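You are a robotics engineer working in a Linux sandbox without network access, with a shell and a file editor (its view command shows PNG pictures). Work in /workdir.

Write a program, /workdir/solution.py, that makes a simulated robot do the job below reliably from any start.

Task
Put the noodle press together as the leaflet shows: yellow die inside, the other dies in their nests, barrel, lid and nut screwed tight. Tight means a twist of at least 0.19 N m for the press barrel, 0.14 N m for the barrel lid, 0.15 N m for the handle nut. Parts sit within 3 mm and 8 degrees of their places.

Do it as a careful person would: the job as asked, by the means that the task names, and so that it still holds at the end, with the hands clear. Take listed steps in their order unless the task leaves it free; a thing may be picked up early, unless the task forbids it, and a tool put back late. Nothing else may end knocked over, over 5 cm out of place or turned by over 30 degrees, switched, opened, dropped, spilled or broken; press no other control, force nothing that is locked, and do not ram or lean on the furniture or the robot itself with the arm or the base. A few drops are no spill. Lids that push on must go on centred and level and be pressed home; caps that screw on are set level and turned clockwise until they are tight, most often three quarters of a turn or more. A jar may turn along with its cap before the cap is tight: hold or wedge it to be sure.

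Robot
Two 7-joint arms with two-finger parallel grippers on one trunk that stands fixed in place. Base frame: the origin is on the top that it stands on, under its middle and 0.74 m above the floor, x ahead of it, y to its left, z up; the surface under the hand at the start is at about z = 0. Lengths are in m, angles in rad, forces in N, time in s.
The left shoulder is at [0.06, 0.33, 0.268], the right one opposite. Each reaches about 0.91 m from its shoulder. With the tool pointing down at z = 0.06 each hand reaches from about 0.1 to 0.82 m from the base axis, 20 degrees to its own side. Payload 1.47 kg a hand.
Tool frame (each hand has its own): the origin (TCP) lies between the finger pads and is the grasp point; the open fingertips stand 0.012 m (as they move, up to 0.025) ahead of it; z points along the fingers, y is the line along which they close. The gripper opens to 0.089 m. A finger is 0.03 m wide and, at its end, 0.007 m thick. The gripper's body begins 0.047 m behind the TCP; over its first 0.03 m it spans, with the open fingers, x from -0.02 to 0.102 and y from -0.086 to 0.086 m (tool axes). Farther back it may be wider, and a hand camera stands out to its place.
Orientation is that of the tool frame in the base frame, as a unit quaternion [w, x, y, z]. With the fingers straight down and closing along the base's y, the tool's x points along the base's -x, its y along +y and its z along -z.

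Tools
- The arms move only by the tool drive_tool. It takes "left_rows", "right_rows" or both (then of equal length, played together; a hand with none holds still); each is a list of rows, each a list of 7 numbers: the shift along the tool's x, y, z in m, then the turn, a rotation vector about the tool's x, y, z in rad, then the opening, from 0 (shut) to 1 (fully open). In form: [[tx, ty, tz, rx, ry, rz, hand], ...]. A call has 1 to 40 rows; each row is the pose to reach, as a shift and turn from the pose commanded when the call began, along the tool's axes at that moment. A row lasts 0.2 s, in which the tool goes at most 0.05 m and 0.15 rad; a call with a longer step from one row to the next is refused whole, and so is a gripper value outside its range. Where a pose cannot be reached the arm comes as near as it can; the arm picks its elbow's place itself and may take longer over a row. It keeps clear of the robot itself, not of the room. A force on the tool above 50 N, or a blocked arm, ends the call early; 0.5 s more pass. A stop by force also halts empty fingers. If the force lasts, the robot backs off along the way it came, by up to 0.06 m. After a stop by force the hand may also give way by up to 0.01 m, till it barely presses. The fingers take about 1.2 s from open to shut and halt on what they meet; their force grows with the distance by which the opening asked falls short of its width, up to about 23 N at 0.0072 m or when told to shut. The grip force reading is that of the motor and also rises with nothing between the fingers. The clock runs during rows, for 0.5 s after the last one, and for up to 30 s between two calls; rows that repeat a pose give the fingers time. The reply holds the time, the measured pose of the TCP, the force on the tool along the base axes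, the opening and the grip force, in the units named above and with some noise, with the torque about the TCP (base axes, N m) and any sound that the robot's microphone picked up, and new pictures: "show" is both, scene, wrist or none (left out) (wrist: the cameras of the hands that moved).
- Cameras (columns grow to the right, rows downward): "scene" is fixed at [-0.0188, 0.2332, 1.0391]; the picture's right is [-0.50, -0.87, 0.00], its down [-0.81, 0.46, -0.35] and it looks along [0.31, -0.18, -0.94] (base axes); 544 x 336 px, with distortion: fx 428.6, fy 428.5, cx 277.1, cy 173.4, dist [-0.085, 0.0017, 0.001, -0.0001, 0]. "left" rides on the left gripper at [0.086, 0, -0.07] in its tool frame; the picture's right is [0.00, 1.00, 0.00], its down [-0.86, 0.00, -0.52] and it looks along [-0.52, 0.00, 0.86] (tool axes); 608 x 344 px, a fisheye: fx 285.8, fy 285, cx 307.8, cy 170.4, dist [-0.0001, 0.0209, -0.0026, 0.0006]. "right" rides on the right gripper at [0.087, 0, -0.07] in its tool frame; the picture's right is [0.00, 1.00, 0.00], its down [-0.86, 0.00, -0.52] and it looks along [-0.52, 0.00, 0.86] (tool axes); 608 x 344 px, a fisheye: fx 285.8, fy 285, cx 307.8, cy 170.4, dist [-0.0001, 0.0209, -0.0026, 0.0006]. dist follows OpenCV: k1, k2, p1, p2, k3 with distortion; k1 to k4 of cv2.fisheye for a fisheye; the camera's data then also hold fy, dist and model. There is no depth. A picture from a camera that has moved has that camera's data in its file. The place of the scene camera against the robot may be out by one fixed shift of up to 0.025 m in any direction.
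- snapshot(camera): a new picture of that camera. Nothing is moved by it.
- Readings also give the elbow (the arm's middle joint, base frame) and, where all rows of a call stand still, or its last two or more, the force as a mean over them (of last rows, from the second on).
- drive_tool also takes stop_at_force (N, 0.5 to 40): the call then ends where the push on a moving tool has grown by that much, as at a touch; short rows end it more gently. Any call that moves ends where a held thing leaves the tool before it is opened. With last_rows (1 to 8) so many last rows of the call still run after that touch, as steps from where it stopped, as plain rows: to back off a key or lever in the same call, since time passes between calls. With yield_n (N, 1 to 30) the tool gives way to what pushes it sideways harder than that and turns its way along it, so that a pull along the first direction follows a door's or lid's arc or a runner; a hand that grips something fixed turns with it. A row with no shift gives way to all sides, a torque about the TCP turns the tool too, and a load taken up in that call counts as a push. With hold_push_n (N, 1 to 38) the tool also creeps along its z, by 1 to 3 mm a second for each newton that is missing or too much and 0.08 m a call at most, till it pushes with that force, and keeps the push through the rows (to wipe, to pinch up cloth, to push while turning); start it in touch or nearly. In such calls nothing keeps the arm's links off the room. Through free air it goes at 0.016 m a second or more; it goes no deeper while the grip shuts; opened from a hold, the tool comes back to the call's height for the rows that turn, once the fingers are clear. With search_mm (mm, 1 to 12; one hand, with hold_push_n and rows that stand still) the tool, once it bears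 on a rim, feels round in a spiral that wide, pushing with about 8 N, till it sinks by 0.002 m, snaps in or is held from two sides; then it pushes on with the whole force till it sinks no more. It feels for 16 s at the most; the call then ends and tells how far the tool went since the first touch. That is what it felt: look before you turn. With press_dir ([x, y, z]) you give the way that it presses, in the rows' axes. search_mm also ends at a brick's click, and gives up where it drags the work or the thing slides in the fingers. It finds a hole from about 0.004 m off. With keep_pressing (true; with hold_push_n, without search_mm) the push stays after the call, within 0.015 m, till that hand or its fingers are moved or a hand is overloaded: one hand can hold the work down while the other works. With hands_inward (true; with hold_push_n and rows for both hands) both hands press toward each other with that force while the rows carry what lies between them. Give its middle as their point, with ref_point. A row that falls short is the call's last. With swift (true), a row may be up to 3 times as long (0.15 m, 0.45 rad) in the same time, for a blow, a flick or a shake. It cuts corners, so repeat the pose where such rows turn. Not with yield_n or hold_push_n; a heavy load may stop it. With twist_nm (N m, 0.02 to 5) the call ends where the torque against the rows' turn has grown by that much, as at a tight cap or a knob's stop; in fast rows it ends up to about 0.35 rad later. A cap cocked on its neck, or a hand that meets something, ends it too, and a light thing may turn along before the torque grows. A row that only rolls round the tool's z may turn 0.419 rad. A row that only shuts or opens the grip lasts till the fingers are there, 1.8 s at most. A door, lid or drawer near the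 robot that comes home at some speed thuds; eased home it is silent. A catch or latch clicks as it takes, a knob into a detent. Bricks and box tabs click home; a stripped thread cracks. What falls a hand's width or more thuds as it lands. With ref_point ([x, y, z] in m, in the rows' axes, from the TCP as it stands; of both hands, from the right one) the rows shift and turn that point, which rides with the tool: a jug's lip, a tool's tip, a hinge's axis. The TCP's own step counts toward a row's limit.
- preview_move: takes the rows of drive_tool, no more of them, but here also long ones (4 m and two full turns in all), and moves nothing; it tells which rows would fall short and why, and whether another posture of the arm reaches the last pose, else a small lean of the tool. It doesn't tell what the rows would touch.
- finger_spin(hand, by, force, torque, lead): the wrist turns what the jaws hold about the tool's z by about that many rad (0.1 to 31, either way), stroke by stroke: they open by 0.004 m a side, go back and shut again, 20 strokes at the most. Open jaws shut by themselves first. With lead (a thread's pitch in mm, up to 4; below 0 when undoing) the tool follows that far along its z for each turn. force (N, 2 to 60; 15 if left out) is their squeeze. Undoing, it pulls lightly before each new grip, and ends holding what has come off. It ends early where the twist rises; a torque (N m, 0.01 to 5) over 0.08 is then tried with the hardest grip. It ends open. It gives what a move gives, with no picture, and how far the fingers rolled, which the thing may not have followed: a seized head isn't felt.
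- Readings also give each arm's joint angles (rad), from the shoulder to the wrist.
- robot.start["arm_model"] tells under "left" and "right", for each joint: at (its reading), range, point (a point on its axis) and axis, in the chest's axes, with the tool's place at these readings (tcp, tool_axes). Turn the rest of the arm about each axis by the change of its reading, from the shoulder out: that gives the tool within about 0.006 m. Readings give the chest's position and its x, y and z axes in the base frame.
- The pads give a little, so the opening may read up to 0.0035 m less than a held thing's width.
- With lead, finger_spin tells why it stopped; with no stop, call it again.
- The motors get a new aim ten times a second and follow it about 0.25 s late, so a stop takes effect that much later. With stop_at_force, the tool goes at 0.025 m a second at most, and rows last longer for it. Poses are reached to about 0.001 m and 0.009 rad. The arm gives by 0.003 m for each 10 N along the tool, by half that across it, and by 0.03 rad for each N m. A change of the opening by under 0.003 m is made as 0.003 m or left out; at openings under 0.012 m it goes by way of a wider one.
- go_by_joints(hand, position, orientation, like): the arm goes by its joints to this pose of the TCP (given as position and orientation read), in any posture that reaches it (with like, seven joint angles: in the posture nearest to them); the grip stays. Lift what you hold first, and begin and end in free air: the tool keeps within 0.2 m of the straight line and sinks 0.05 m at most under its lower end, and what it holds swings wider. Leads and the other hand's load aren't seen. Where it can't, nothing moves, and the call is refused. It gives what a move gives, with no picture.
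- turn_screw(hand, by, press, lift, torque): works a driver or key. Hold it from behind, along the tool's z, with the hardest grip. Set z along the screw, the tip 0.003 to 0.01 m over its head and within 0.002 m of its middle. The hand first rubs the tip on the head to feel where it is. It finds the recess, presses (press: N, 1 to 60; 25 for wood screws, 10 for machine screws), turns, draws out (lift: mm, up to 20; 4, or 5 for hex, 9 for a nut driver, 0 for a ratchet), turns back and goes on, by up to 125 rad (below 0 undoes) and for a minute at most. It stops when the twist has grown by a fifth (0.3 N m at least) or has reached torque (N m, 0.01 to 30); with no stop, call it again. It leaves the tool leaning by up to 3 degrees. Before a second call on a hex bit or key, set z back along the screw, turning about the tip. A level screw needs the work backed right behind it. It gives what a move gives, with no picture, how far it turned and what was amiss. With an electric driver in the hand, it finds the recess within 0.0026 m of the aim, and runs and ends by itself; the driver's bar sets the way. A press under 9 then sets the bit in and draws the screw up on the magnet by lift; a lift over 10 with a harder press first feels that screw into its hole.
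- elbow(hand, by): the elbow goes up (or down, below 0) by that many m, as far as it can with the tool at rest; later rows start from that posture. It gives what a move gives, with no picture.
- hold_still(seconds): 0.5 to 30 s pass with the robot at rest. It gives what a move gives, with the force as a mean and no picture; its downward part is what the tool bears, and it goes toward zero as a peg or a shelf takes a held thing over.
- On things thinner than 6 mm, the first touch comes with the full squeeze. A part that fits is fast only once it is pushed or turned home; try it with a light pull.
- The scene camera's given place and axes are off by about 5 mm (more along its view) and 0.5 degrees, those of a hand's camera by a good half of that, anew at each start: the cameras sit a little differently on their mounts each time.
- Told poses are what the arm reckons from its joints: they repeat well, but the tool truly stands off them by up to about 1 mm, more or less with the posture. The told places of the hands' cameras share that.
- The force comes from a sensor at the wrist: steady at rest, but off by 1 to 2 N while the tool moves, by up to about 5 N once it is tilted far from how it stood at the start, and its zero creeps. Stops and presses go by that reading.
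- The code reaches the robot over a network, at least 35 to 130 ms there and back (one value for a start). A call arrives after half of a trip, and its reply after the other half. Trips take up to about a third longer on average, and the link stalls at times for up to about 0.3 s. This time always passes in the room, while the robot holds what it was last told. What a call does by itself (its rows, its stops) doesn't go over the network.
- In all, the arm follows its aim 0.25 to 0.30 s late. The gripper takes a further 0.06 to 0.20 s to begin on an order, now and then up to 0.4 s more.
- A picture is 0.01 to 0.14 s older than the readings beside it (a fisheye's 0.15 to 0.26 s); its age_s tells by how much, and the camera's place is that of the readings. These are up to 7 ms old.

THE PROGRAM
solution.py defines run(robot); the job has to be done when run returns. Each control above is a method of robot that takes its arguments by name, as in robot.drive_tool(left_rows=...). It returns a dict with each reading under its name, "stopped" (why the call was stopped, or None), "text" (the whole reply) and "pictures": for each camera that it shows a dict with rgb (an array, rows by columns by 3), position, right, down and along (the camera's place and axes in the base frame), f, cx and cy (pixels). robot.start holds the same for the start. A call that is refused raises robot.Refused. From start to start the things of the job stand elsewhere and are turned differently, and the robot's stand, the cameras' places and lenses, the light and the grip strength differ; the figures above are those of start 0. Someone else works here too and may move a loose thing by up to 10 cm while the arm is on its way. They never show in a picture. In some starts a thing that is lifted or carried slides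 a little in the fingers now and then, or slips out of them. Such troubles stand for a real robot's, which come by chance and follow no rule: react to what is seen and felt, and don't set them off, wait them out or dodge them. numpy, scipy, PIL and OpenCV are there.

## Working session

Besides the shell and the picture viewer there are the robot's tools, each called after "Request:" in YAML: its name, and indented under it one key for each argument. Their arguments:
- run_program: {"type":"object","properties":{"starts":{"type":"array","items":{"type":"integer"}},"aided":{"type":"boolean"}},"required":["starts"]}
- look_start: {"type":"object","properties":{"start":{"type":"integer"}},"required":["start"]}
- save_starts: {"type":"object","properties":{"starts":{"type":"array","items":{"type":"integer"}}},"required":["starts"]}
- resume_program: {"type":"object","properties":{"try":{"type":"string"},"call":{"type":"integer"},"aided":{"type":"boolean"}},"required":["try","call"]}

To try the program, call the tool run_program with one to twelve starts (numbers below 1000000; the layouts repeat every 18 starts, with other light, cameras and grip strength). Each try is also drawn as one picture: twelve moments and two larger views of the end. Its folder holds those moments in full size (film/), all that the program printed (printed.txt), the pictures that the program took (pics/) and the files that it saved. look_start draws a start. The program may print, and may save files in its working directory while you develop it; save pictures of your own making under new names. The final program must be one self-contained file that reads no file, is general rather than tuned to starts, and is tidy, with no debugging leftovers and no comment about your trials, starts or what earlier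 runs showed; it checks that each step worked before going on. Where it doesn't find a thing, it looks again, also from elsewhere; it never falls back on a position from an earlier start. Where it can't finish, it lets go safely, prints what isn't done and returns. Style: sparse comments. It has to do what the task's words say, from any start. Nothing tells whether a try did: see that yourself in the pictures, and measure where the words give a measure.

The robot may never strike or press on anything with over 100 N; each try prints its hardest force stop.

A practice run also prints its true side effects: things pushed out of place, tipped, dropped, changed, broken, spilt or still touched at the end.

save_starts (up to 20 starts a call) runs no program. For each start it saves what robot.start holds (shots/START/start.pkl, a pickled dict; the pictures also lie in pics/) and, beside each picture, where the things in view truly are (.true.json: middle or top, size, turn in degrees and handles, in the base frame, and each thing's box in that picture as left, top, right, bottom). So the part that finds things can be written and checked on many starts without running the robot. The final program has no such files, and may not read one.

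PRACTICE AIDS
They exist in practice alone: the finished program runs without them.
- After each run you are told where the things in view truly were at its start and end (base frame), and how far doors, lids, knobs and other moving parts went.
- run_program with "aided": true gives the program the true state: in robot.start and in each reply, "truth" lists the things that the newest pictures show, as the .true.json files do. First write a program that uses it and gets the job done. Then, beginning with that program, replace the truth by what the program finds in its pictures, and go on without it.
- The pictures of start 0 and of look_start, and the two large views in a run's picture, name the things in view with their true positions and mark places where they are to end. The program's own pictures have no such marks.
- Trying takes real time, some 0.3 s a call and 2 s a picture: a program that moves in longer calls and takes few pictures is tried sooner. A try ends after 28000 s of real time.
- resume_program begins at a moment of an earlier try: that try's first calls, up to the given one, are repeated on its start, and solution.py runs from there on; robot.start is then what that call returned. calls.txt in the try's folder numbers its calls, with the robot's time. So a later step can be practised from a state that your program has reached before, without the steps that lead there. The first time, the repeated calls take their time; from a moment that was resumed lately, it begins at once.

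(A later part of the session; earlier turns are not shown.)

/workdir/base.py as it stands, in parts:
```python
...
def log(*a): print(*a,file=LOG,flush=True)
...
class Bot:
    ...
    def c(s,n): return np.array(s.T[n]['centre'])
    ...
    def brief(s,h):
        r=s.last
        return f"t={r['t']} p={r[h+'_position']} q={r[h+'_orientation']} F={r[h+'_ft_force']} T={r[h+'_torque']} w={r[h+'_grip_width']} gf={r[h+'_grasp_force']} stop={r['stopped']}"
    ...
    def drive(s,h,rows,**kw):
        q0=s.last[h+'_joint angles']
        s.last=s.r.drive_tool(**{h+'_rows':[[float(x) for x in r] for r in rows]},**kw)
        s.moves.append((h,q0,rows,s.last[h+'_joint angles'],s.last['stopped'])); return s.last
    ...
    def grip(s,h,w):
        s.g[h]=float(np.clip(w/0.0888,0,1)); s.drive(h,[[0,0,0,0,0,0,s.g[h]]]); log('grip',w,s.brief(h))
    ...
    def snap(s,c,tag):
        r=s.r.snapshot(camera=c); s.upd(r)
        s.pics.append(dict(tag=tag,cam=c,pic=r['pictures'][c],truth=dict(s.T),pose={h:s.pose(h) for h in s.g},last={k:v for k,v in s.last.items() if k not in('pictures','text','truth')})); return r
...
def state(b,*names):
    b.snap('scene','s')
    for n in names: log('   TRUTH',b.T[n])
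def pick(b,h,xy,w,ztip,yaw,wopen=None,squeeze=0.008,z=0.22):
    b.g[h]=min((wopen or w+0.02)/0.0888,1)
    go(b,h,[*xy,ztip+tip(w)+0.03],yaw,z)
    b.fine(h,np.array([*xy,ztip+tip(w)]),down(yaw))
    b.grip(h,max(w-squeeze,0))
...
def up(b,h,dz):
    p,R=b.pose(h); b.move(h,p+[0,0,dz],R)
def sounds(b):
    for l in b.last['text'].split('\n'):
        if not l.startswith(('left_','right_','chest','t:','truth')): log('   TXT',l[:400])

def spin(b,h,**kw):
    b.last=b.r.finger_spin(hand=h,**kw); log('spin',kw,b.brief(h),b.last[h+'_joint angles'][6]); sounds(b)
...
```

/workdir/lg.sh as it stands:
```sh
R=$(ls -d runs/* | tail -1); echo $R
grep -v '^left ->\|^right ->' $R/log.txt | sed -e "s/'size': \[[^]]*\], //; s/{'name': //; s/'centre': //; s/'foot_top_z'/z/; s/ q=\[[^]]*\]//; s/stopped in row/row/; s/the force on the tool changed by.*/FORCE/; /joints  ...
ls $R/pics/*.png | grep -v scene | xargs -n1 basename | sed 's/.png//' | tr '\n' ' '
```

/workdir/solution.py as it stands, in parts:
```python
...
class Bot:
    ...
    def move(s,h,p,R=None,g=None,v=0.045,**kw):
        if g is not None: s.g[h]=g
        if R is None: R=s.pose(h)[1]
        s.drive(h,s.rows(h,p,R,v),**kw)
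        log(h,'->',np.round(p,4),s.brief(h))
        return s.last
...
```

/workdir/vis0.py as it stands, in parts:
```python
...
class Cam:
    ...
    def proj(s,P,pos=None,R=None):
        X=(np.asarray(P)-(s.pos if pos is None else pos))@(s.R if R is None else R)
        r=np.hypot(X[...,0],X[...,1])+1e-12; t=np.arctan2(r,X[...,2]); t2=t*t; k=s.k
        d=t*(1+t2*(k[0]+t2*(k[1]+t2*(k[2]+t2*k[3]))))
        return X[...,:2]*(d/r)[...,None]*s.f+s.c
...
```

View /workdir/tmp/a.png

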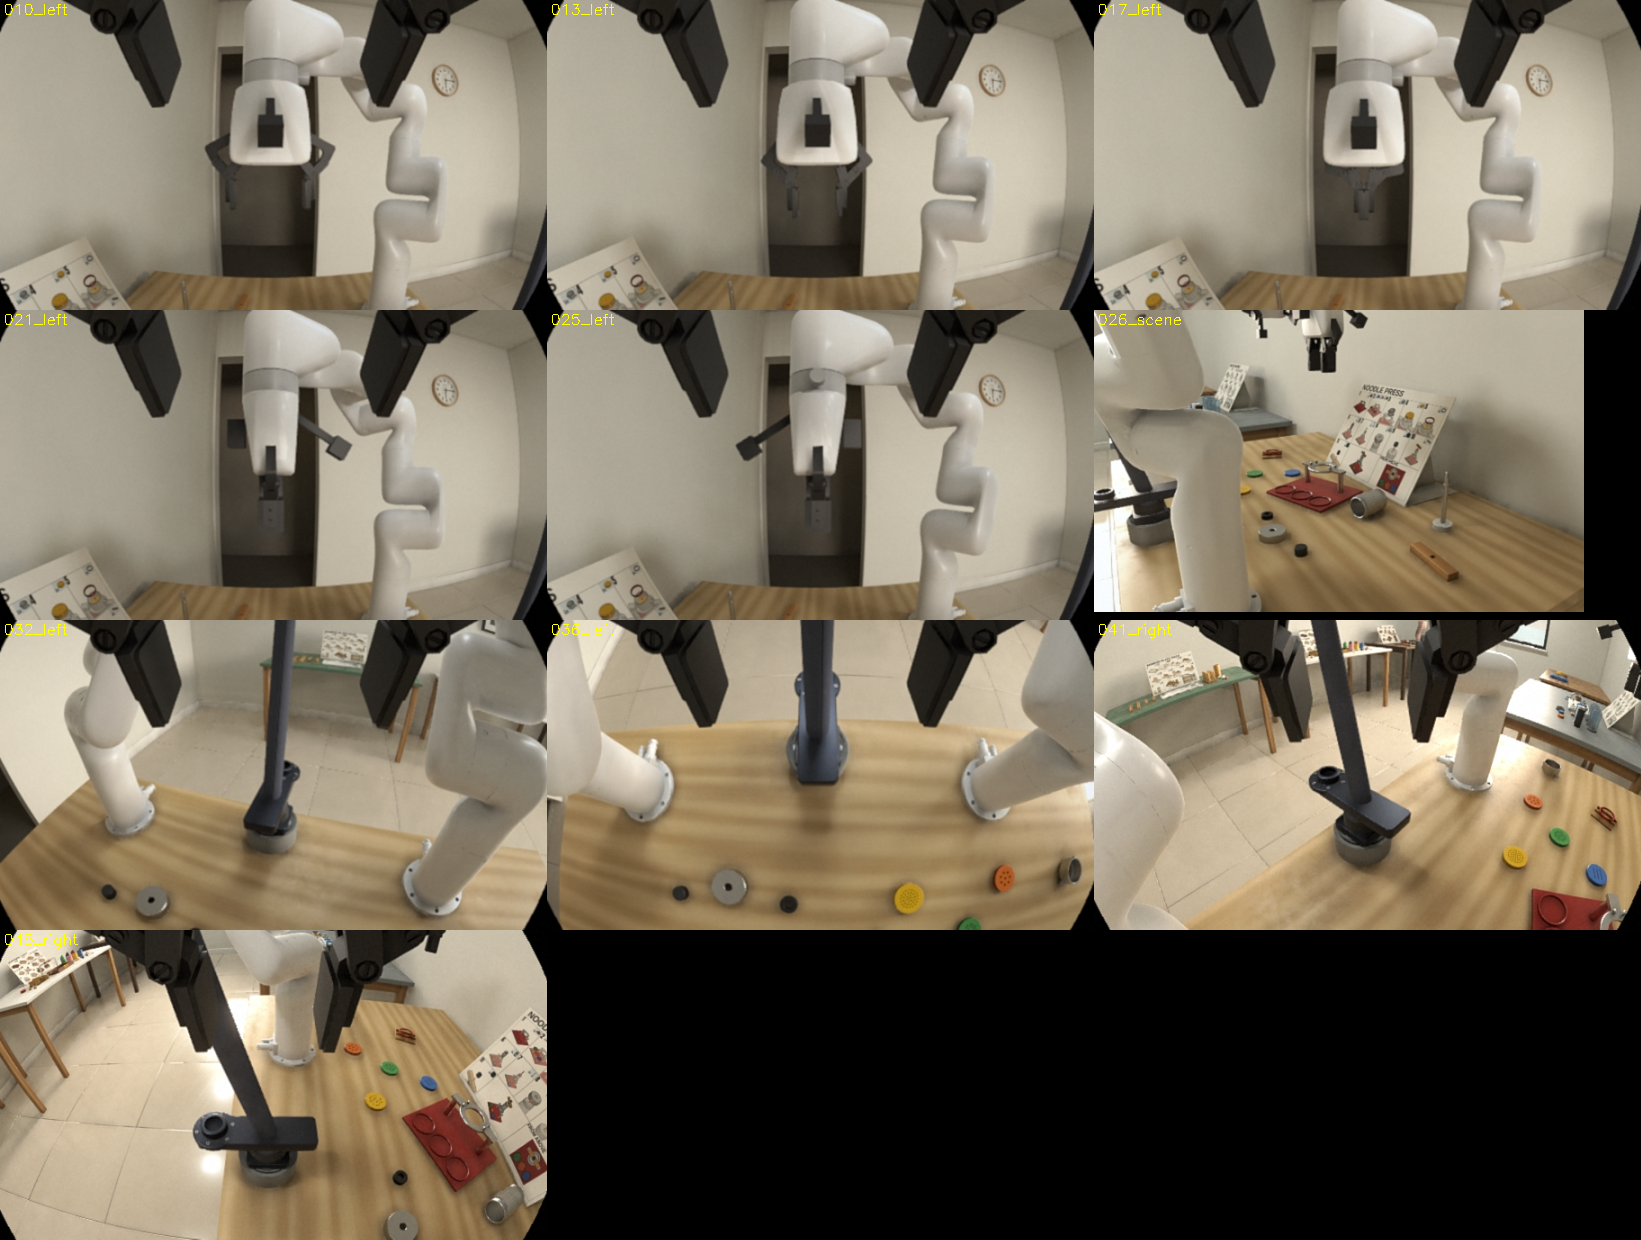

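```bash
cd /workdir && cat > tmp/rect.py <<'E'
import pickle,numpy as np,cv2,sys
sys.path.insert(0,'.')
from vis0 import Cam
P=pickle.load(open('runs/015_start13/pics.pkl','rb'))
def rect(c,o,u,v,ur,vr,res,step=0.02):
    U,V=np.meshgrid(np.arange(*ur,res),np.arange(*vr,res)[::-1])
    uv=c.proj(o+U[...,None]*u+V[...,None]*v).astype(np.float32)
    im=cv2.remap(c.rgb,uv[...,0],uv[...,1],cv2.INTER_CUBIC)[...,::-1].copy(); im=(255*(im/255.)**0.6).astype(np.uint8)
    ov=im.copy()
    for a in np.arange(np.ceil(ur[0]/step)*step,ur[1],step):
        x=int((a-ur[0])/res); cv2.line(ov,(x,0),(x,im.shape[0]),(0,0,255) if abs(a)<1e-6 else (255,0,0),1); cv2.putText(im,f'{a*100:.0f}',(x,10),0,0.35,(0,0,0))
    for a in np.arange(np.ceil(vr[0]/step)*step,vr[1],step):
        y=int((vr[1]-a)/res); cv2.line(ov,(0,y),(im.shape[1],y),(0,0,255) if abs(a)<1e-6 else (255,0,0),1); cv2.putText(im,f'{a*100:.0f}',(0,y),0,0.35,(0,0,0))
    return cv2.addWeighted(im,0.75,ov,0.25,0)
ims=[]
for p in P[:4]:
    o=p['pose']['right'][0]; ims.append(rect(Cam(p['pic']),o,np.array([-1.,0,0]),np.array([0,0,1.]),(-0.11,0.13),(-0.04,0.22),0.0006))
a=np.hstack(ims)
ims=[rect(Cam(P[-1]['pic']),np.zeros(3),np.array([1.,0,0]),np.array([0,0,1.]),(-0.25,0.2),(-0.02,0.5),0.001,0.05),
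 rect(Cam(P[-2]['pic']),np.zeros(3),np.array([1.,0,0]),np.array([0,0,1.]),(-0.25,0.2),(-0.02,0.5),0.001,0.05),
 rect(Cam(P[-3]['pic']),np.array([0,0,0.1]),np.array([0,1.,0]),np.array([-1,0,0.]),(-0.2,0.2),(-0.2,0.32),0.001,0.05)]
b=np.hstack(ims); W=max(a.shape[1],b.shape[1]); f=lambda i:cv2.copyMakeBorder(i,0,0,0,W-i.shape[1],0)
cv2.imwrite('tmp/a.png',np.vstack([f(a),f(b)]))
E
python tmp/rect.py
```

```text
(no output)
```

View /workdir/tmp/a.png

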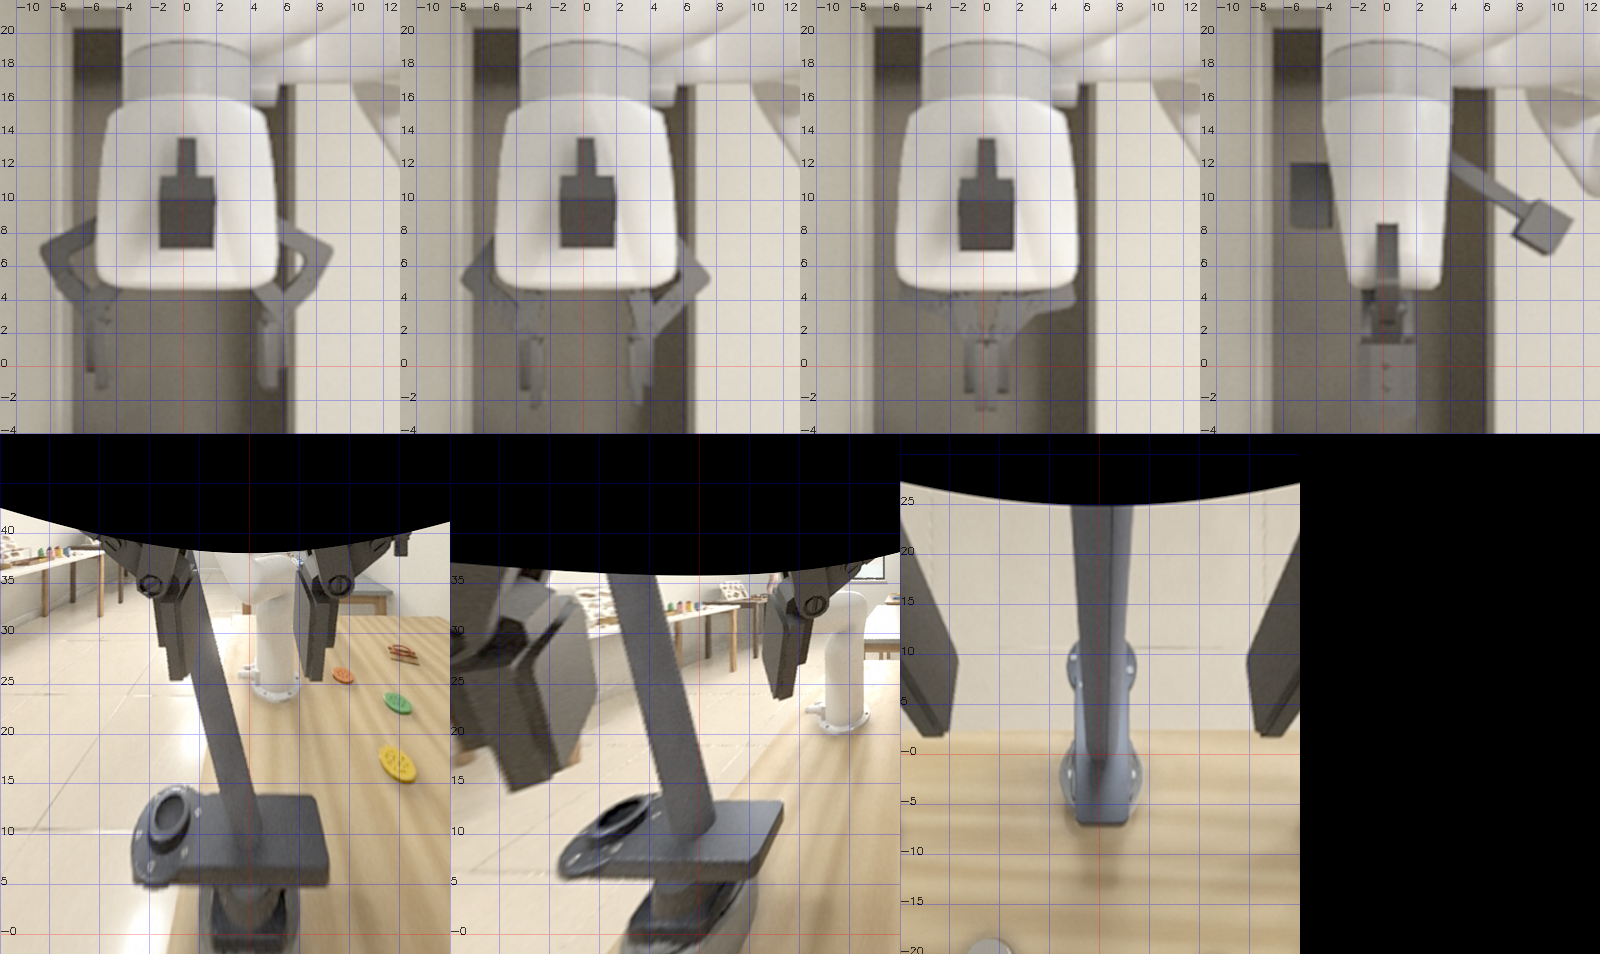

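```bash
cd /workdir
cat > exp.py <<'E'
def run(robot):
    r=robot.hold_still(seconds=0.5); r['truth']=robot.start['truth']; robot.start=r; b=Bot(robot)
    L='left'; Rr='right'; state(b,'barrel lid')
    C=np.array([0.445,0.043]); b.g[Rr]=0.08/0.0888
    pick(b,Rr,C,0.059,0.158,-0.3,z=0.26)
    spin(b,Rr,by=6.0,force=20,torque=0.2,lead=3); state(b,'barrel lid')
    q7=b.last['right_joint angles'][6]; d=-2.0-q7; n=int(abs(d)/0.4)+1; b.grip(Rr,0.075)
    b.drive(Rr,[[0,0,0,0,0,d*k/n,b.g[Rr]] for k in range(1,n+1)]); log(b.brief(Rr)); b.grip(Rr,0.05)
    for i in range(22):
        b.drive(Rr,[[0,0,0,0,0,0.04,b.g[Rr]]]+[[0,0,0,0,0,0.04,b.g[Rr]]]*2); b.snap('scene','s')
        log(i,b.last['right_joint angles'][6],b.last['right_torque'],b.last['right_ft_force'],[b.T[n]['yaw'] for n in('barrel lid','press barrel','die holder','press stand')]); sounds(b)
    b.grip(Rr,0.08); up(b,Rr,0.08)
E
cat base.py explib.py exp.py > solution.py
```

```text
(no output)
```

Request:
resume_program:
  try: "010_start13"
  call: 211
  aided: true

```text
start 13: the program ran to its end; ended at 475 s after 63 calls; force stops 0; side effects: none; picture: runs/016_start13/film.png
truly, at the start (base frame, m): press stand middle [0.41, 0.03, 0.04], turned -71.0 degrees; thin noodle die middle [0.243, 0.147, 0.005], turned 163.0 degrees; flat noodle die middle [0.322, 0.266, 0.005], turned 147.0 degrees; thick noodle die middle [0.236, 0.349, 0.005], turned 43.0 degrees; wide noodle die middle [0.426, 0.21, 0.005], turned 107.0 degrees; die holder middle [0.257, 0.552, 0.015], turned 130.0 degrees; barrel gasket middle [0.448, 0.438, 0.017], turned -113.0 degrees; press plunger middle [0.559, -0.301, 0.066], turned 123.0 degrees; buffer ring middle [0.245, -0.046, 0.006],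 turned 55.0 degrees; press handle middle [0.437, -0.397, 0.008], turned -97.0 degrees; press barrel middle [0.464, -0.149, 0.028], turned 14.0 degrees; barrel lid middle [0.221, -0.142, 0.009], turned -41.0 degrees; handle nut middle [0.244, -0.234, 0.009], turned -81.0 degrees; leaflet middle [0.658, 0.039, 0.133], turned -91.0 degrees; wooden rest middle [0.448, 0.438, 0.007], turned -113.0 degrees
truly, at the end (base frame, m): press stand middle [0.41, 0.03, 0.04], turned -71.0 degrees; flat noodle die middle [0.322, 0.266, 0.005], turned 147.0 degrees; thick noodle die middle [0.236, 0.349, 0.005], turned 43.0 degrees; wide noodle die middle [0.426, 0.21, 0.005], turned 107.0 degrees; die holder middle [0.445, 0.043, 0.079], turned 107.0 degrees; press plunger middle [0.445, 0.043, 0.147], turned 118.0 degrees; buffer ring middle [0.445, 0.043, 0.177], turned 10.0 degrees; press handle middle [0.437, -0.397, 0.008], turned -97.0 degrees; press barrel middle [0.445, 0.043, 0.126], turned 6.0 degrees; barrel lid middle [0.445, 0.043, 0.162], turned 152.0 degrees; handle nut middle [0.244, -0.234, 0.009], turned -81.0 degrees; leaflet middle [0.658, 0.039, 0.133], turned -91.0 degrees; wooden rest middle [0.448, 0.438, 0.007], turned -113.0 degrees
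```

```bash
cd /workdir && bash lg.sh 220 | grep -v '^grip' | grep -v 'mean'
```

```text
runs/016_start13
   TRUTH 'barrel lid', [0.445, 0.043, 0.163], 'yaw': 170.0, 'tilt': 0, z: [0.154, 0.172]}
spin {'by': 6.0, 'force': 20, 'torque': 0.2, 'lead': 3} t=436.8 p=[0.4447, 0.0426, 0.1799] F=[-0.5, 0.3, -0.6] T=[-0.05, -0.07, 0.01] w=0.0732 gf=0.0 stop=the twist at the wrist rose to the torque asked for -1.838
   TXT fingers rolled: 0.017
   TXT strokes: 2
   TXT stopped: the twist at the wrist rose to the torque asked for
   TRUTH 'barrel lid', [0.445, 0.043, 0.162], 'yaw': 158.0, 'tilt': 0, z: [0.153, 0.171]}
t=438.6 p=[0.4447, 0.0426, 0.1798] F=[0.0, 0.1, -0.6] T=[-0.02, 0.01, 0.01] w=0.0736 gf=0.0 stop=None
0 -1.958 [-0.04, 0.01, 0.06] [-0.1, 0.4, -0.6] [156.0, 9.0, 109.0, -71.0]
1 -1.925 [-0.07, -0.02, 0.25] [0.2, 0.1, -0.4] [154.0, 7.0, 107.0, -71.0]
2 -1.887 [-0.07, -0.03, 0.39] [0.1, 0.2, -0.4] [152.0, 6.0, 107.0, -71.0]
3 -1.847 [-0.01, -0.01, 0.34] [-0.4, 0.0, -0.3] [152.0, 6.0, 107.0, -71.0]
4 -1.81 [-0.09, 0.02, 0.29] [0.3, 0.4, -0.4] [152.0, 6.0, 107.0, -71.0]
5 -1.763 [-0.05, -0.03, 0.15] [-0.2, 0.4, -0.2] [152.0, 6.0, 107.0, -71.0]
6 -1.723 [-0.06, 0.0, 0.12] [-0.4, 0.7, -0.3] [152.0, 6.0, 107.0, -71.0]
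7 -1.696 [-0.1, 0.06, 0.62] [-2.1, 1.8, -0.2] [151.0, 6.0, 107.0, -71.0]
8 -1.663 [-0.06, -0.06, 0.63] [-1.4, 0.3, -0.3] [151.0, 6.0, 107.0, -71.0]
9 -1.616 [-0.06, -0.02, 0.6] [-0.4, -0.2, -0.4] [151.0, 6.0, 107.0, -71.0]
10 -1.58 [-0.07, -0.04, 0.55] [-0.2, 0.2, -0.5] [151.0, 6.0, 107.0, -71.0]
11 -1.538 [-0.06, -0.04, 0.48] [-0.4, 0.7, -0.5] [151.0, 6.0, 107.0, -71.0]
12 -1.494 [-0.05, 0.0, 0.42] [0.0, 0.4, -0.3] [152.0, 6.0, 107.0, -71.0]
13 -1.456 [-0.07, 0.01, 0.35] [0.1, 0.5, -0.3] [152.0, 6.0, 107.0, -71.0]
14 -1.414 [-0.07, -0.05, 0.27] [-0.1, 0.4, -0.2] [152.0, 6.0, 107.0, -71.0]
15 -1.372 [-0.04, 0.01, 0.15] [0.3, 0.1, -0.2] [152.0, 6.0, 107.0, -71.0]
16 -1.332 [-0.08, -0.06, 0.27] [0.0, 0.1, -0.2] [152.0, 6.0, 107.0, -71.0]
17 -1.307 [-0.1, 0.02, 0.7] [-1.3, 1.8, -0.3] [151.0, 6.0, 107.0, -71.0]
18 -1.262 [-0.1, -0.1, 0.64] [1.8, -1.2, -0.3] [151.0, 6.0, 107.0, -71.0]
19 -1.223 [-0.04, -0.11, 0.57] [1.3, 0.7, -0.5] [151.0, 6.0, 107.0, -71.0]
20 -1.185 [0.01, -0.05, 0.5] [0.2, 2.8, -0.5] [151.0, 6.0, 107.0, -71.0]
21 -1.143 [-0.07, 0.0, 0.45] [0.7, -0.4, -0.7] [151.0, 6.0, 107.0, -71.0]basename: missing operand
Try 'basename --help' for more information.
```

```bash
cd /workdir
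mkdir -p src && cat > src/a_geom.py <<'E'
"""Put the noodle press together with two arms, guided by the hand cameras and by touch."""
import itertools

import cv2
import numpy as np
from scipy.sparse.csgraph import dijkstra
from scipy.spatial.transform import Rotation

PI = np.pi
HANDS = ("left", "right")


class Trouble(Exception):
    """A step did not work."""


# ---------------------------------------------------------------- poses (4 x 4 matrices)

def pose(x=0.0, y=0.0, z=0.0, yaw=0.0, pitch=0.0, roll=0.0):
    T = np.eye(4)
    T[:3, :3] = Rotation.from_euler("ZYX", [yaw, pitch, roll]).as_matrix()
    T[:3, 3] = x, y, z
    return T


def from_vector(v):
    T = np.eye(4)
    T[:3, :3] = Rotation.from_rotvec(v[3:]).as_matrix()
    T[:3, 3] = v[:3]
    return T


def to_vector(T):
    return np.r_[T[:3, 3], Rotation.from_matrix(T[:3, :3]).as_rotvec()]


def inverse(T):
    return np.linalg.inv(T)


def carry(T, points):
    return points @ np.swapaxes(T[..., :3, :3], -1, -2) + T[..., None, :3, 3]


def shifted(T, shift):
    T = T.copy()
    T[..., :3, 3] += shift
    return T


def raised(T, height):
    return shifted(T, (0, 0, height))


def downward(point, heading, lean=0.0):
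    """Tool pointing down with its camera looking along `heading`; lean tips the fingers back."""
    return pose(*point, heading) @ np.diag([-1.0, 1, -1, 1]) @ pose(pitch=lean)


def yaw_of(T):
    return np.arctan2(T[1, 0], T[0, 0])


def tilt_of(T):
    return np.arccos(np.clip(T[2, 2], -1, 1))


def wrap(angle, period=2 * PI):
    return (angle + period / 2) % period - period / 2


def norm(v):
    return np.sqrt((np.asarray(v) ** 2).sum(-1))


def turns(count):
    return np.arange(count) * 2 * PI / count


# ---------------------------------------------------------------- shapes

class Solid:
    """A box, or with a radius a cylinder or tube about its z."""

    def __init__(self, frame, half, radius=0.0, bore=0.0):
        self.frame, self.half, self.radius, self.bore = frame, np.array(half), radius, bore

    def moved(self, T):
        return Solid(T @ self.frame, self.half, self.radius, self.bore)

    def balls(self, spacing=0.014):
        """Spheres (x, y, z, r) that fill the solid."""
        half = self.half + (self.radius, self.radius, 0)
        r = half.min()
        counts = np.ceil(2 * (half - r) / max(spacing, r) - 1e-6).astype(int) + 1
        grid = np.array(list(itertools.product(*map(np.linspace, r - half, half - r, counts))))
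        if self.radius:
            grid[:, :2] *= np.minimum(1, (self.radius - r) / (norm(grid[:, :2]) + 1e-9))[:, None]
        return np.c_[carry(self.frame, grid), np.full(len(grid), r)]


def box(x, y, z):
    """From (low, high) along each axis, in mm; a lone number stands for plus and minus."""
    low, high = np.array([(-a, a) if np.isscalar(a) else a for a in (x, y, z)]).T / 1000
    return Solid(pose(*(low + high) / 2), (high - low) / 2)


def disc(radius, low, high, bore=0.0, x=0.0, y=0.0):
    """In mm."""
    return Solid(pose(x / 1000, y / 1000, (low + high) / 2000), (0, 0, (high - low) / 2000), radius / 1000, bore / 1000)


def placed(shape, T):
    return [solid.moved(T) for solid in shape]


def balls_of(shape):
    return np.vstack([solid.balls() for solid in shape])


def distance(solids, points):
    """From each point to the nearest solid; below zero inside one."""
    flat = points.reshape(-1, 3)
    nearest = np.full(len(flat), np.inf)
    for solid in solids:
        out = np.abs((flat - solid.frame[:3, 3]) @ solid.frame[:3, :3]) - solid.half
        side = np.hypot(out[:, 0], out[:, 1]) - solid.radius if solid.radius else out[:, :2].max(1)
        gap = np.hypot(np.maximum(side, 0), np.maximum(out[:, 2], 0)) + np.minimum(np.maximum(side, out[:, 2]), 0)
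        nearest = np.minimum(nearest, gap)
    return nearest.reshape(points.shape[:-1])


# Each thing has its origin in the middle of its foot, and z up as it stands in the press.
DIES = ("green die", "orange die", "blue die", "yellow die")
RING_Y, NEST_Y, NEST_PITCH = 37.0, -47.5, 66.0
BOARD = pose(0, -0.095, 0, roll=np.radians(55))
SHAPES = {
    "stand": [box(102, 85, (0, 10)), disc(40, 64, 70, 26, y=RING_Y)]
    + [box(x, (RING_Y - 11, RING_Y + 11), (64, 70)) for x in ((-72, -36), (36, 72))]
    + [disc(8, 10, 64, x=x, y=RING_Y) for x in (-62, 62)]
    + [disc(2.5, 70, 79, x=x, y=RING_Y + y) for x in (-36, 36) for y in (-11, 11)]
    + [disc(30, 10, 15.5, 27, x=k * NEST_PITCH, y=NEST_Y) for k in (-1, 0, 1)],
    **{name: [disc(25.5, 0, 9)] for name in DIES},
    "holder": [disc(29.5, 6, 30, 26.5), disc(25, 0, 6, 22), box((29, 40), 5, (6, 12)), box((-40, -29), 5, (6, 12))],
    "rest": [box(35, 35, (0, 3)), box((7.5, 12.5), 35, (3, 14)), box((-12.5, -7.5), 35, (3, 14))],
    "gasket": [disc(25.5, 0, 5, 22.6)],
    "barrel": [disc(25.5, 0, 12, 23), disc(27.3, 12, 44, 23), disc(25.5, 44, 80, 23)],
    "plunger": [disc(22, 0, 8), disc(6, 8, 106), disc(5, 106, 122), disc(3, 122, 132)],
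    "lid": [disc(29.5, 0, 18, 7)],
    "buffer ring": [disc(14, 0, 12, 6.5)],
    "handle": [box(60, 12, (0, 16))],
    "nut": [disc(13, 0, 17)],
    "leaflet": placed([box(210, (0, 323), (-3, 0))], BOARD) + [box(150, (-40, 97), (0, 60))],
}
E
cat > src/b_arm.py <<'E'


# ---------------------------------------------------------------- the robot's body

MAX_WIDTH = 0.0888


def reach_of_tips(width):
    """How far the fingertips stand ahead of the TCP; they swing on 55 mm links."""
    return np.sqrt(0.055 ** 2 - (width / 2 - 0.0089) ** 2) - 0.03


def finger_shape(width):
    w, t = 500 * width, 1000 * reach_of_tips(width)
    one = [box(15, (w, w + 7), (t - 11, t)), box(15, (w, w + 12.5), (t - 42, t - 11)),
           box(12, (w - 2, w + 24), (t - 62, t - 42))]
    return one + placed(one, pose(yaw=PI))


def hand_balls(width):
    """Spheres (x, y, z, r) in the tool frame, with the room that they are to keep."""
    fingers = balls_of(finger_shape(width)) + (0, 0, 0, 0.001)
    knuckle = 0.044 + 0.4 * width, -0.042 - 0.3 * width
    body = [(0, side * knuckle[0], knuckle[1], 0.014) for side in (-1, 1)]
    body += [(0, y, z, r) for y in (-0.03, 0, 0.03) for z, r in ((-0.068, 0.03), (-0.1, 0.036), (-0.135, 0.04))]
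    body += [(0, 0, -0.175, 0.046), (-0.04, 0, -0.102, 0.032), (0.06, 0, -0.108, 0.014), (0.093, 0, -0.083, 0.027)]
    return np.vstack([fingers, body])


MAST = np.array([(0, 0, 0.02, 0.055)] + [(x, 0, 0.092, 0.035) for x in (-0.09, -0.045, 0, 0.045)]
                + [(0.02 - z / 4, 0, z, 0.032) for z in np.arange(0.13, 1.0, 0.04)])


def rodrigues(axis, angle):
    K = np.cross(np.eye(3), axis)
    return np.eye(3) + np.sin(angle)[:, None, None] * K + (1 - np.cos(angle))[:, None, None] * (K @ K)


class Arm:
    """Kinematics of one arm; postures come in batches, a row each."""

    def __init__(self, model, chest):
        self.zero = np.array(model["at"])
        self.low, self.high = np.array(model["range"]).T
        self.points = np.array(model["point"]) + chest
        self.axes = np.array(model["axis"]) / norm(model["axis"])[:, None]
        self.tool = pose(*np.array(model["tcp"]) + chest)
        self.tool[:3, :3] = Rotation.from_matrix(np.array(model["tool_axes"]).T).as_matrix()
        self.base = self.points[0, :2]
        self.column = np.array([(*self.base, z, 0.05) for z in np.arange(0.04, 0.25, 0.03)] + [(*self.base, -0.015, 0.07)])

    def forward(self, q):
        """Tool poses, and a point on and the direction of each joint's axis."""
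        R, t = np.tile(np.eye(3), (len(q), 1, 1)), np.zeros((len(q), 3))
        points, axes = [], []
        for point, axis, angle in zip(self.points, self.axes, (q - self.zero).T):
            points.append(R @ point + t)
            axes.append(R @ axis)
            R = R @ rodrigues(axis, angle)
            t = points[-1] - R @ point
        T = np.tile(np.eye(4), (len(q), 1, 1))
        T[:, :3, :3], T[:, :3, 3] = R, t
        return T @ self.tool, np.stack(points, 1), np.stack(axes, 1)

    def follow(self, goals, q, steps=4):
        """Postures for the goal poses by the least joint motion, and whether they get there."""
        for step in range(steps + 1):
            T, points, axes = self.forward(q)
            shift = goals[:, :3, 3] - T[:, :3, 3]
            turn = Rotation.from_matrix(goals[:, :3, :3] @ T[:, :3, :3].transpose(0, 2, 1)).as_rotvec()
            if step == steps:
                return q, (norm(shift) < 3e-4) & (norm(turn) < 2e-3)
            J = np.concatenate([np.cross(axes, T[:, None, :3, 3] - points), 0.3 * axes], 2)
            error = np.c_[shift, 0.3 * turn][..., None]
            change = (J @ np.linalg.solve(J.transpose(0, 2, 1) @ J + 1e-4 * np.eye(6), error))[..., 0]
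            q = q + change / np.maximum(1, np.abs(change).max(1, keepdims=True) / 0.5)

    def postures(self, goals, bends):
        """For each goal and each (elbow swing, wrist roll): a posture, and whether it reaches the goal."""
        swing, roll = np.tile(bends, (len(goals), 1)).T
        goals = np.repeat(goals, len(bends), 0)
        wrist = goals[:, :2, 3] - 0.2 * goals[:, :2, 2] - self.base
        azimuth = np.arctan2(wrist[:, 1], wrist[:, 0]) * self.axes[0, 2]
        one = np.ones(len(goals))
        q = np.c_[azimuth + swing, 3 * np.minimum(norm(wrist), 0.6) - 1.1, -swing, 2 * one, roll, 1.1 * one, 0 * one]
        x_axis = (goals[:, None, :3, 0] @ self.forward(q)[0][:, :3, :3])[:, 0]
        q[:, 6] = np.arctan2(x_axis[:, 1], x_axis[:, 0]) * np.sign(self.axes[6] @ self.tool[:3, 2])
        q, there = self.follow(goals, q, 20)
        return wrap(q), there

    def slack(self, q):
        return np.minimum(q - self.low, self.high - q).min(-1)

    def balls(self, q, load):
        """Spheres of the upper arm, of the forearm, and of the wrist with `load` (tool frame)."""
        T, P, A = self.forward(q)
        shoulder, top, elbow, wrist, flange = P[:, 1], P[:, 2], P[:, 3], P[:, 4], P[:, 6]
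        root = wrist - A[:, 4] * ((wrist - elbow) * A[:, 4]).sum(1, keepdims=True)
        head = flange - A[:, 6] * ((flange - wrist) * A[:, 6]).sum(1, keepdims=True)

        def chain(a, b, count, radius):
            return np.stack([np.c_[a + (b - a) * k, np.full(len(q), radius)] for k in np.linspace(0, 1, count)], 1)

        upper = [chain(shoulder - 0.03 * A[:, 1], shoulder + 0.03 * A[:, 1], 2, 0.06), chain(shoulder, top, 7, 0.056)]
        fore = [chain(elbow - 0.03 * A[:, 3], elbow + 0.03 * A[:, 3], 2, 0.06), chain(root, wrist, 8, 0.052)]
        hand = [chain(wrist - 0.03 * A[:, 5], wrist + 0.03 * A[:, 5], 2, 0.05), chain(head, head + 0.03 * A[:, 6], 2, 0.048),
                np.dstack([carry(T, load[:, :3]), np.tile(load[:, 3], (len(q), 1))])]
        return [np.concatenate(part, 1) for part in (upper, fore, hand)]


def ball_gap(a, b):
    """The least gap between two sets of spheres, for each posture."""
    square = (a[..., :3] ** 2).sum(-1)[..., None] + (b[..., :3] ** 2).sum(-1)[..., None, :]
    span = np.sqrt(np.maximum(square - 2 * a[..., :3] @ np.swapaxes(b[..., :3], -1, -2), 0))
    return (span - a[..., 3, None] - b[..., None, :, 3]).min((-1, -2))
E
cat > tmp/t1.py <<'E'
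import pickle,time
exec(open('src/a_geom.py').read()+open('src/b_arm.py').read())
np.set_printoptions(precision=3,suppress=True,linewidth=150)
d=pickle.load(open('shots/0/start.pkl','rb'))
for h in HANDS:
    a=Arm(d['arm_model'][h],np.array([0,0,0.268])); print(a.axes[0],a.axes[6]@a.tool[:3,2])
    sg=1 if h=='left' else -1
    G=np.array([downward((0.06+r,0.33*sg,0.03),0.5*sg) for r in(0.12,0.2,0.3,0.45,0.6,0.7)])
    t=time.time(); q,ok=a.postures(G,[(0,0),(0.6,0),(0,1.6)]); print(time.time()-t)
    if h=='left': print(np.c_[q,ok,a.slack(q)])
print(len(hand_balls(0.05)),[len(balls_of(SHAPES[k])) for k in SHAPES])
# overlay
import sys; sys.path.insert(0,'.')
from vis0 import Cam
P=pickle.load(open('runs/015_start13/pics.pkl','rb')); d=pickle.load(open('shots/13/start.pkl','rb'))
ims=[]
for p in [P[1],P[3],P[6],P[8]]:
    c=Cam(p['pic']); im=cv2.resize(c.rgb[...,::-1],None,fx=1.3,fy=1.3); B=[MAST]
    for h in HANDS:
        a=Arm(d['arm_model'][h],np.array([0,0,0.268])); b=a.balls(np.array([p['last'][h+'_joint angles']]),hand_balls(p['last'][h+'_grip_width']))
        B+=[a.column,b[0][0]]+([b[1][0],b[2][0]] if h!=p['cam'] else [])
    for x in np.vstack(B):
        uv=c.proj(x[:3]); cv2.circle(im,tuple(int(v*1.3) for v in uv),int(1.3*285*np.arcsin(min(1,x[3]/norm(x[:3]-c.pos)))),(0,0,255),1)
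    ims.append(im[::-1,::-1])
cv2.imwrite('tmp/a.png',np.vstack([np.hstack(ims[:2]),np.hstack(ims[2:])]))
E
python tmp/t1.py
```

```text
[ 0.  0. -1.] -0.9999999999993727
0.00970315933227539
[[-0.024 -1.951 -0.078 -2.742 -0.072  1.567 -2.635  0.    -2.689]
 [-0.179 -1.862 -0.704 -2.751 -0.667  1.572 -2.571  0.    -2.699]
 [ 0.035 -1.95   0.114 -2.742  0.106  1.567 -2.651  0.    -2.69 ]
 [ 0.008 -0.511 -0.015 -3.09  -0.016  0.46  -2.632  1.    -3.038]
 [ 0.238 -0.528 -0.435 -3.105 -0.462  0.496 -2.372  1.    -3.053]
 [-0.227 -0.527  0.417 -3.104  0.445  0.493 -2.901  1.    -3.052]
 [ 0.002 -0.1   -0.002  2.855 -0.     0.387 -2.641  1.     0.304]
 [ 0.574 -0.119 -0.617  2.852 -0.181  0.393 -2.514  1.     0.307]
 [-0.453 -0.111  0.485  2.853  0.137  0.39  -2.738  1.     0.306]
 [-0.001  0.291  0.001  2.322 -0.001  0.528 -2.641  1.     0.413]
 [ 0.506  0.333 -0.489  2.314  0.298  0.551 -2.858  1.     0.197]
 [ 0.182  0.296 -0.176  2.321  0.101  0.531 -2.715  1.     0.339]
 [-0.016  0.683  0.019  1.666 -0.017  0.792 -2.631  1.     0.423]
 [ 0.326  0.728 -0.392  1.655  0.352  0.829 -2.858  1.     0.196]
 [ 0.388  0.748 -0.469  1.651  0.423  0.846 -2.901  1.     0.154]
 [-0.011  1.078  0.021  0.957 -0.02   1.107 -2.633  1.     0.421]
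 [ 0.179  1.109 -0.362  0.947  0.357  1.138 -2.784  1.     0.27 ]
 [ 0.227  1.13  -0.467  0.941  0.46   1.158 -2.822  1.     0.232]]
[0. 0. 1.] 0.999999999999951
0.009361028671264648
53 [359, 16, 16, 16, 16, 49, 60, 25, 29, 28, 16, 9, 18, 4, 780]
```

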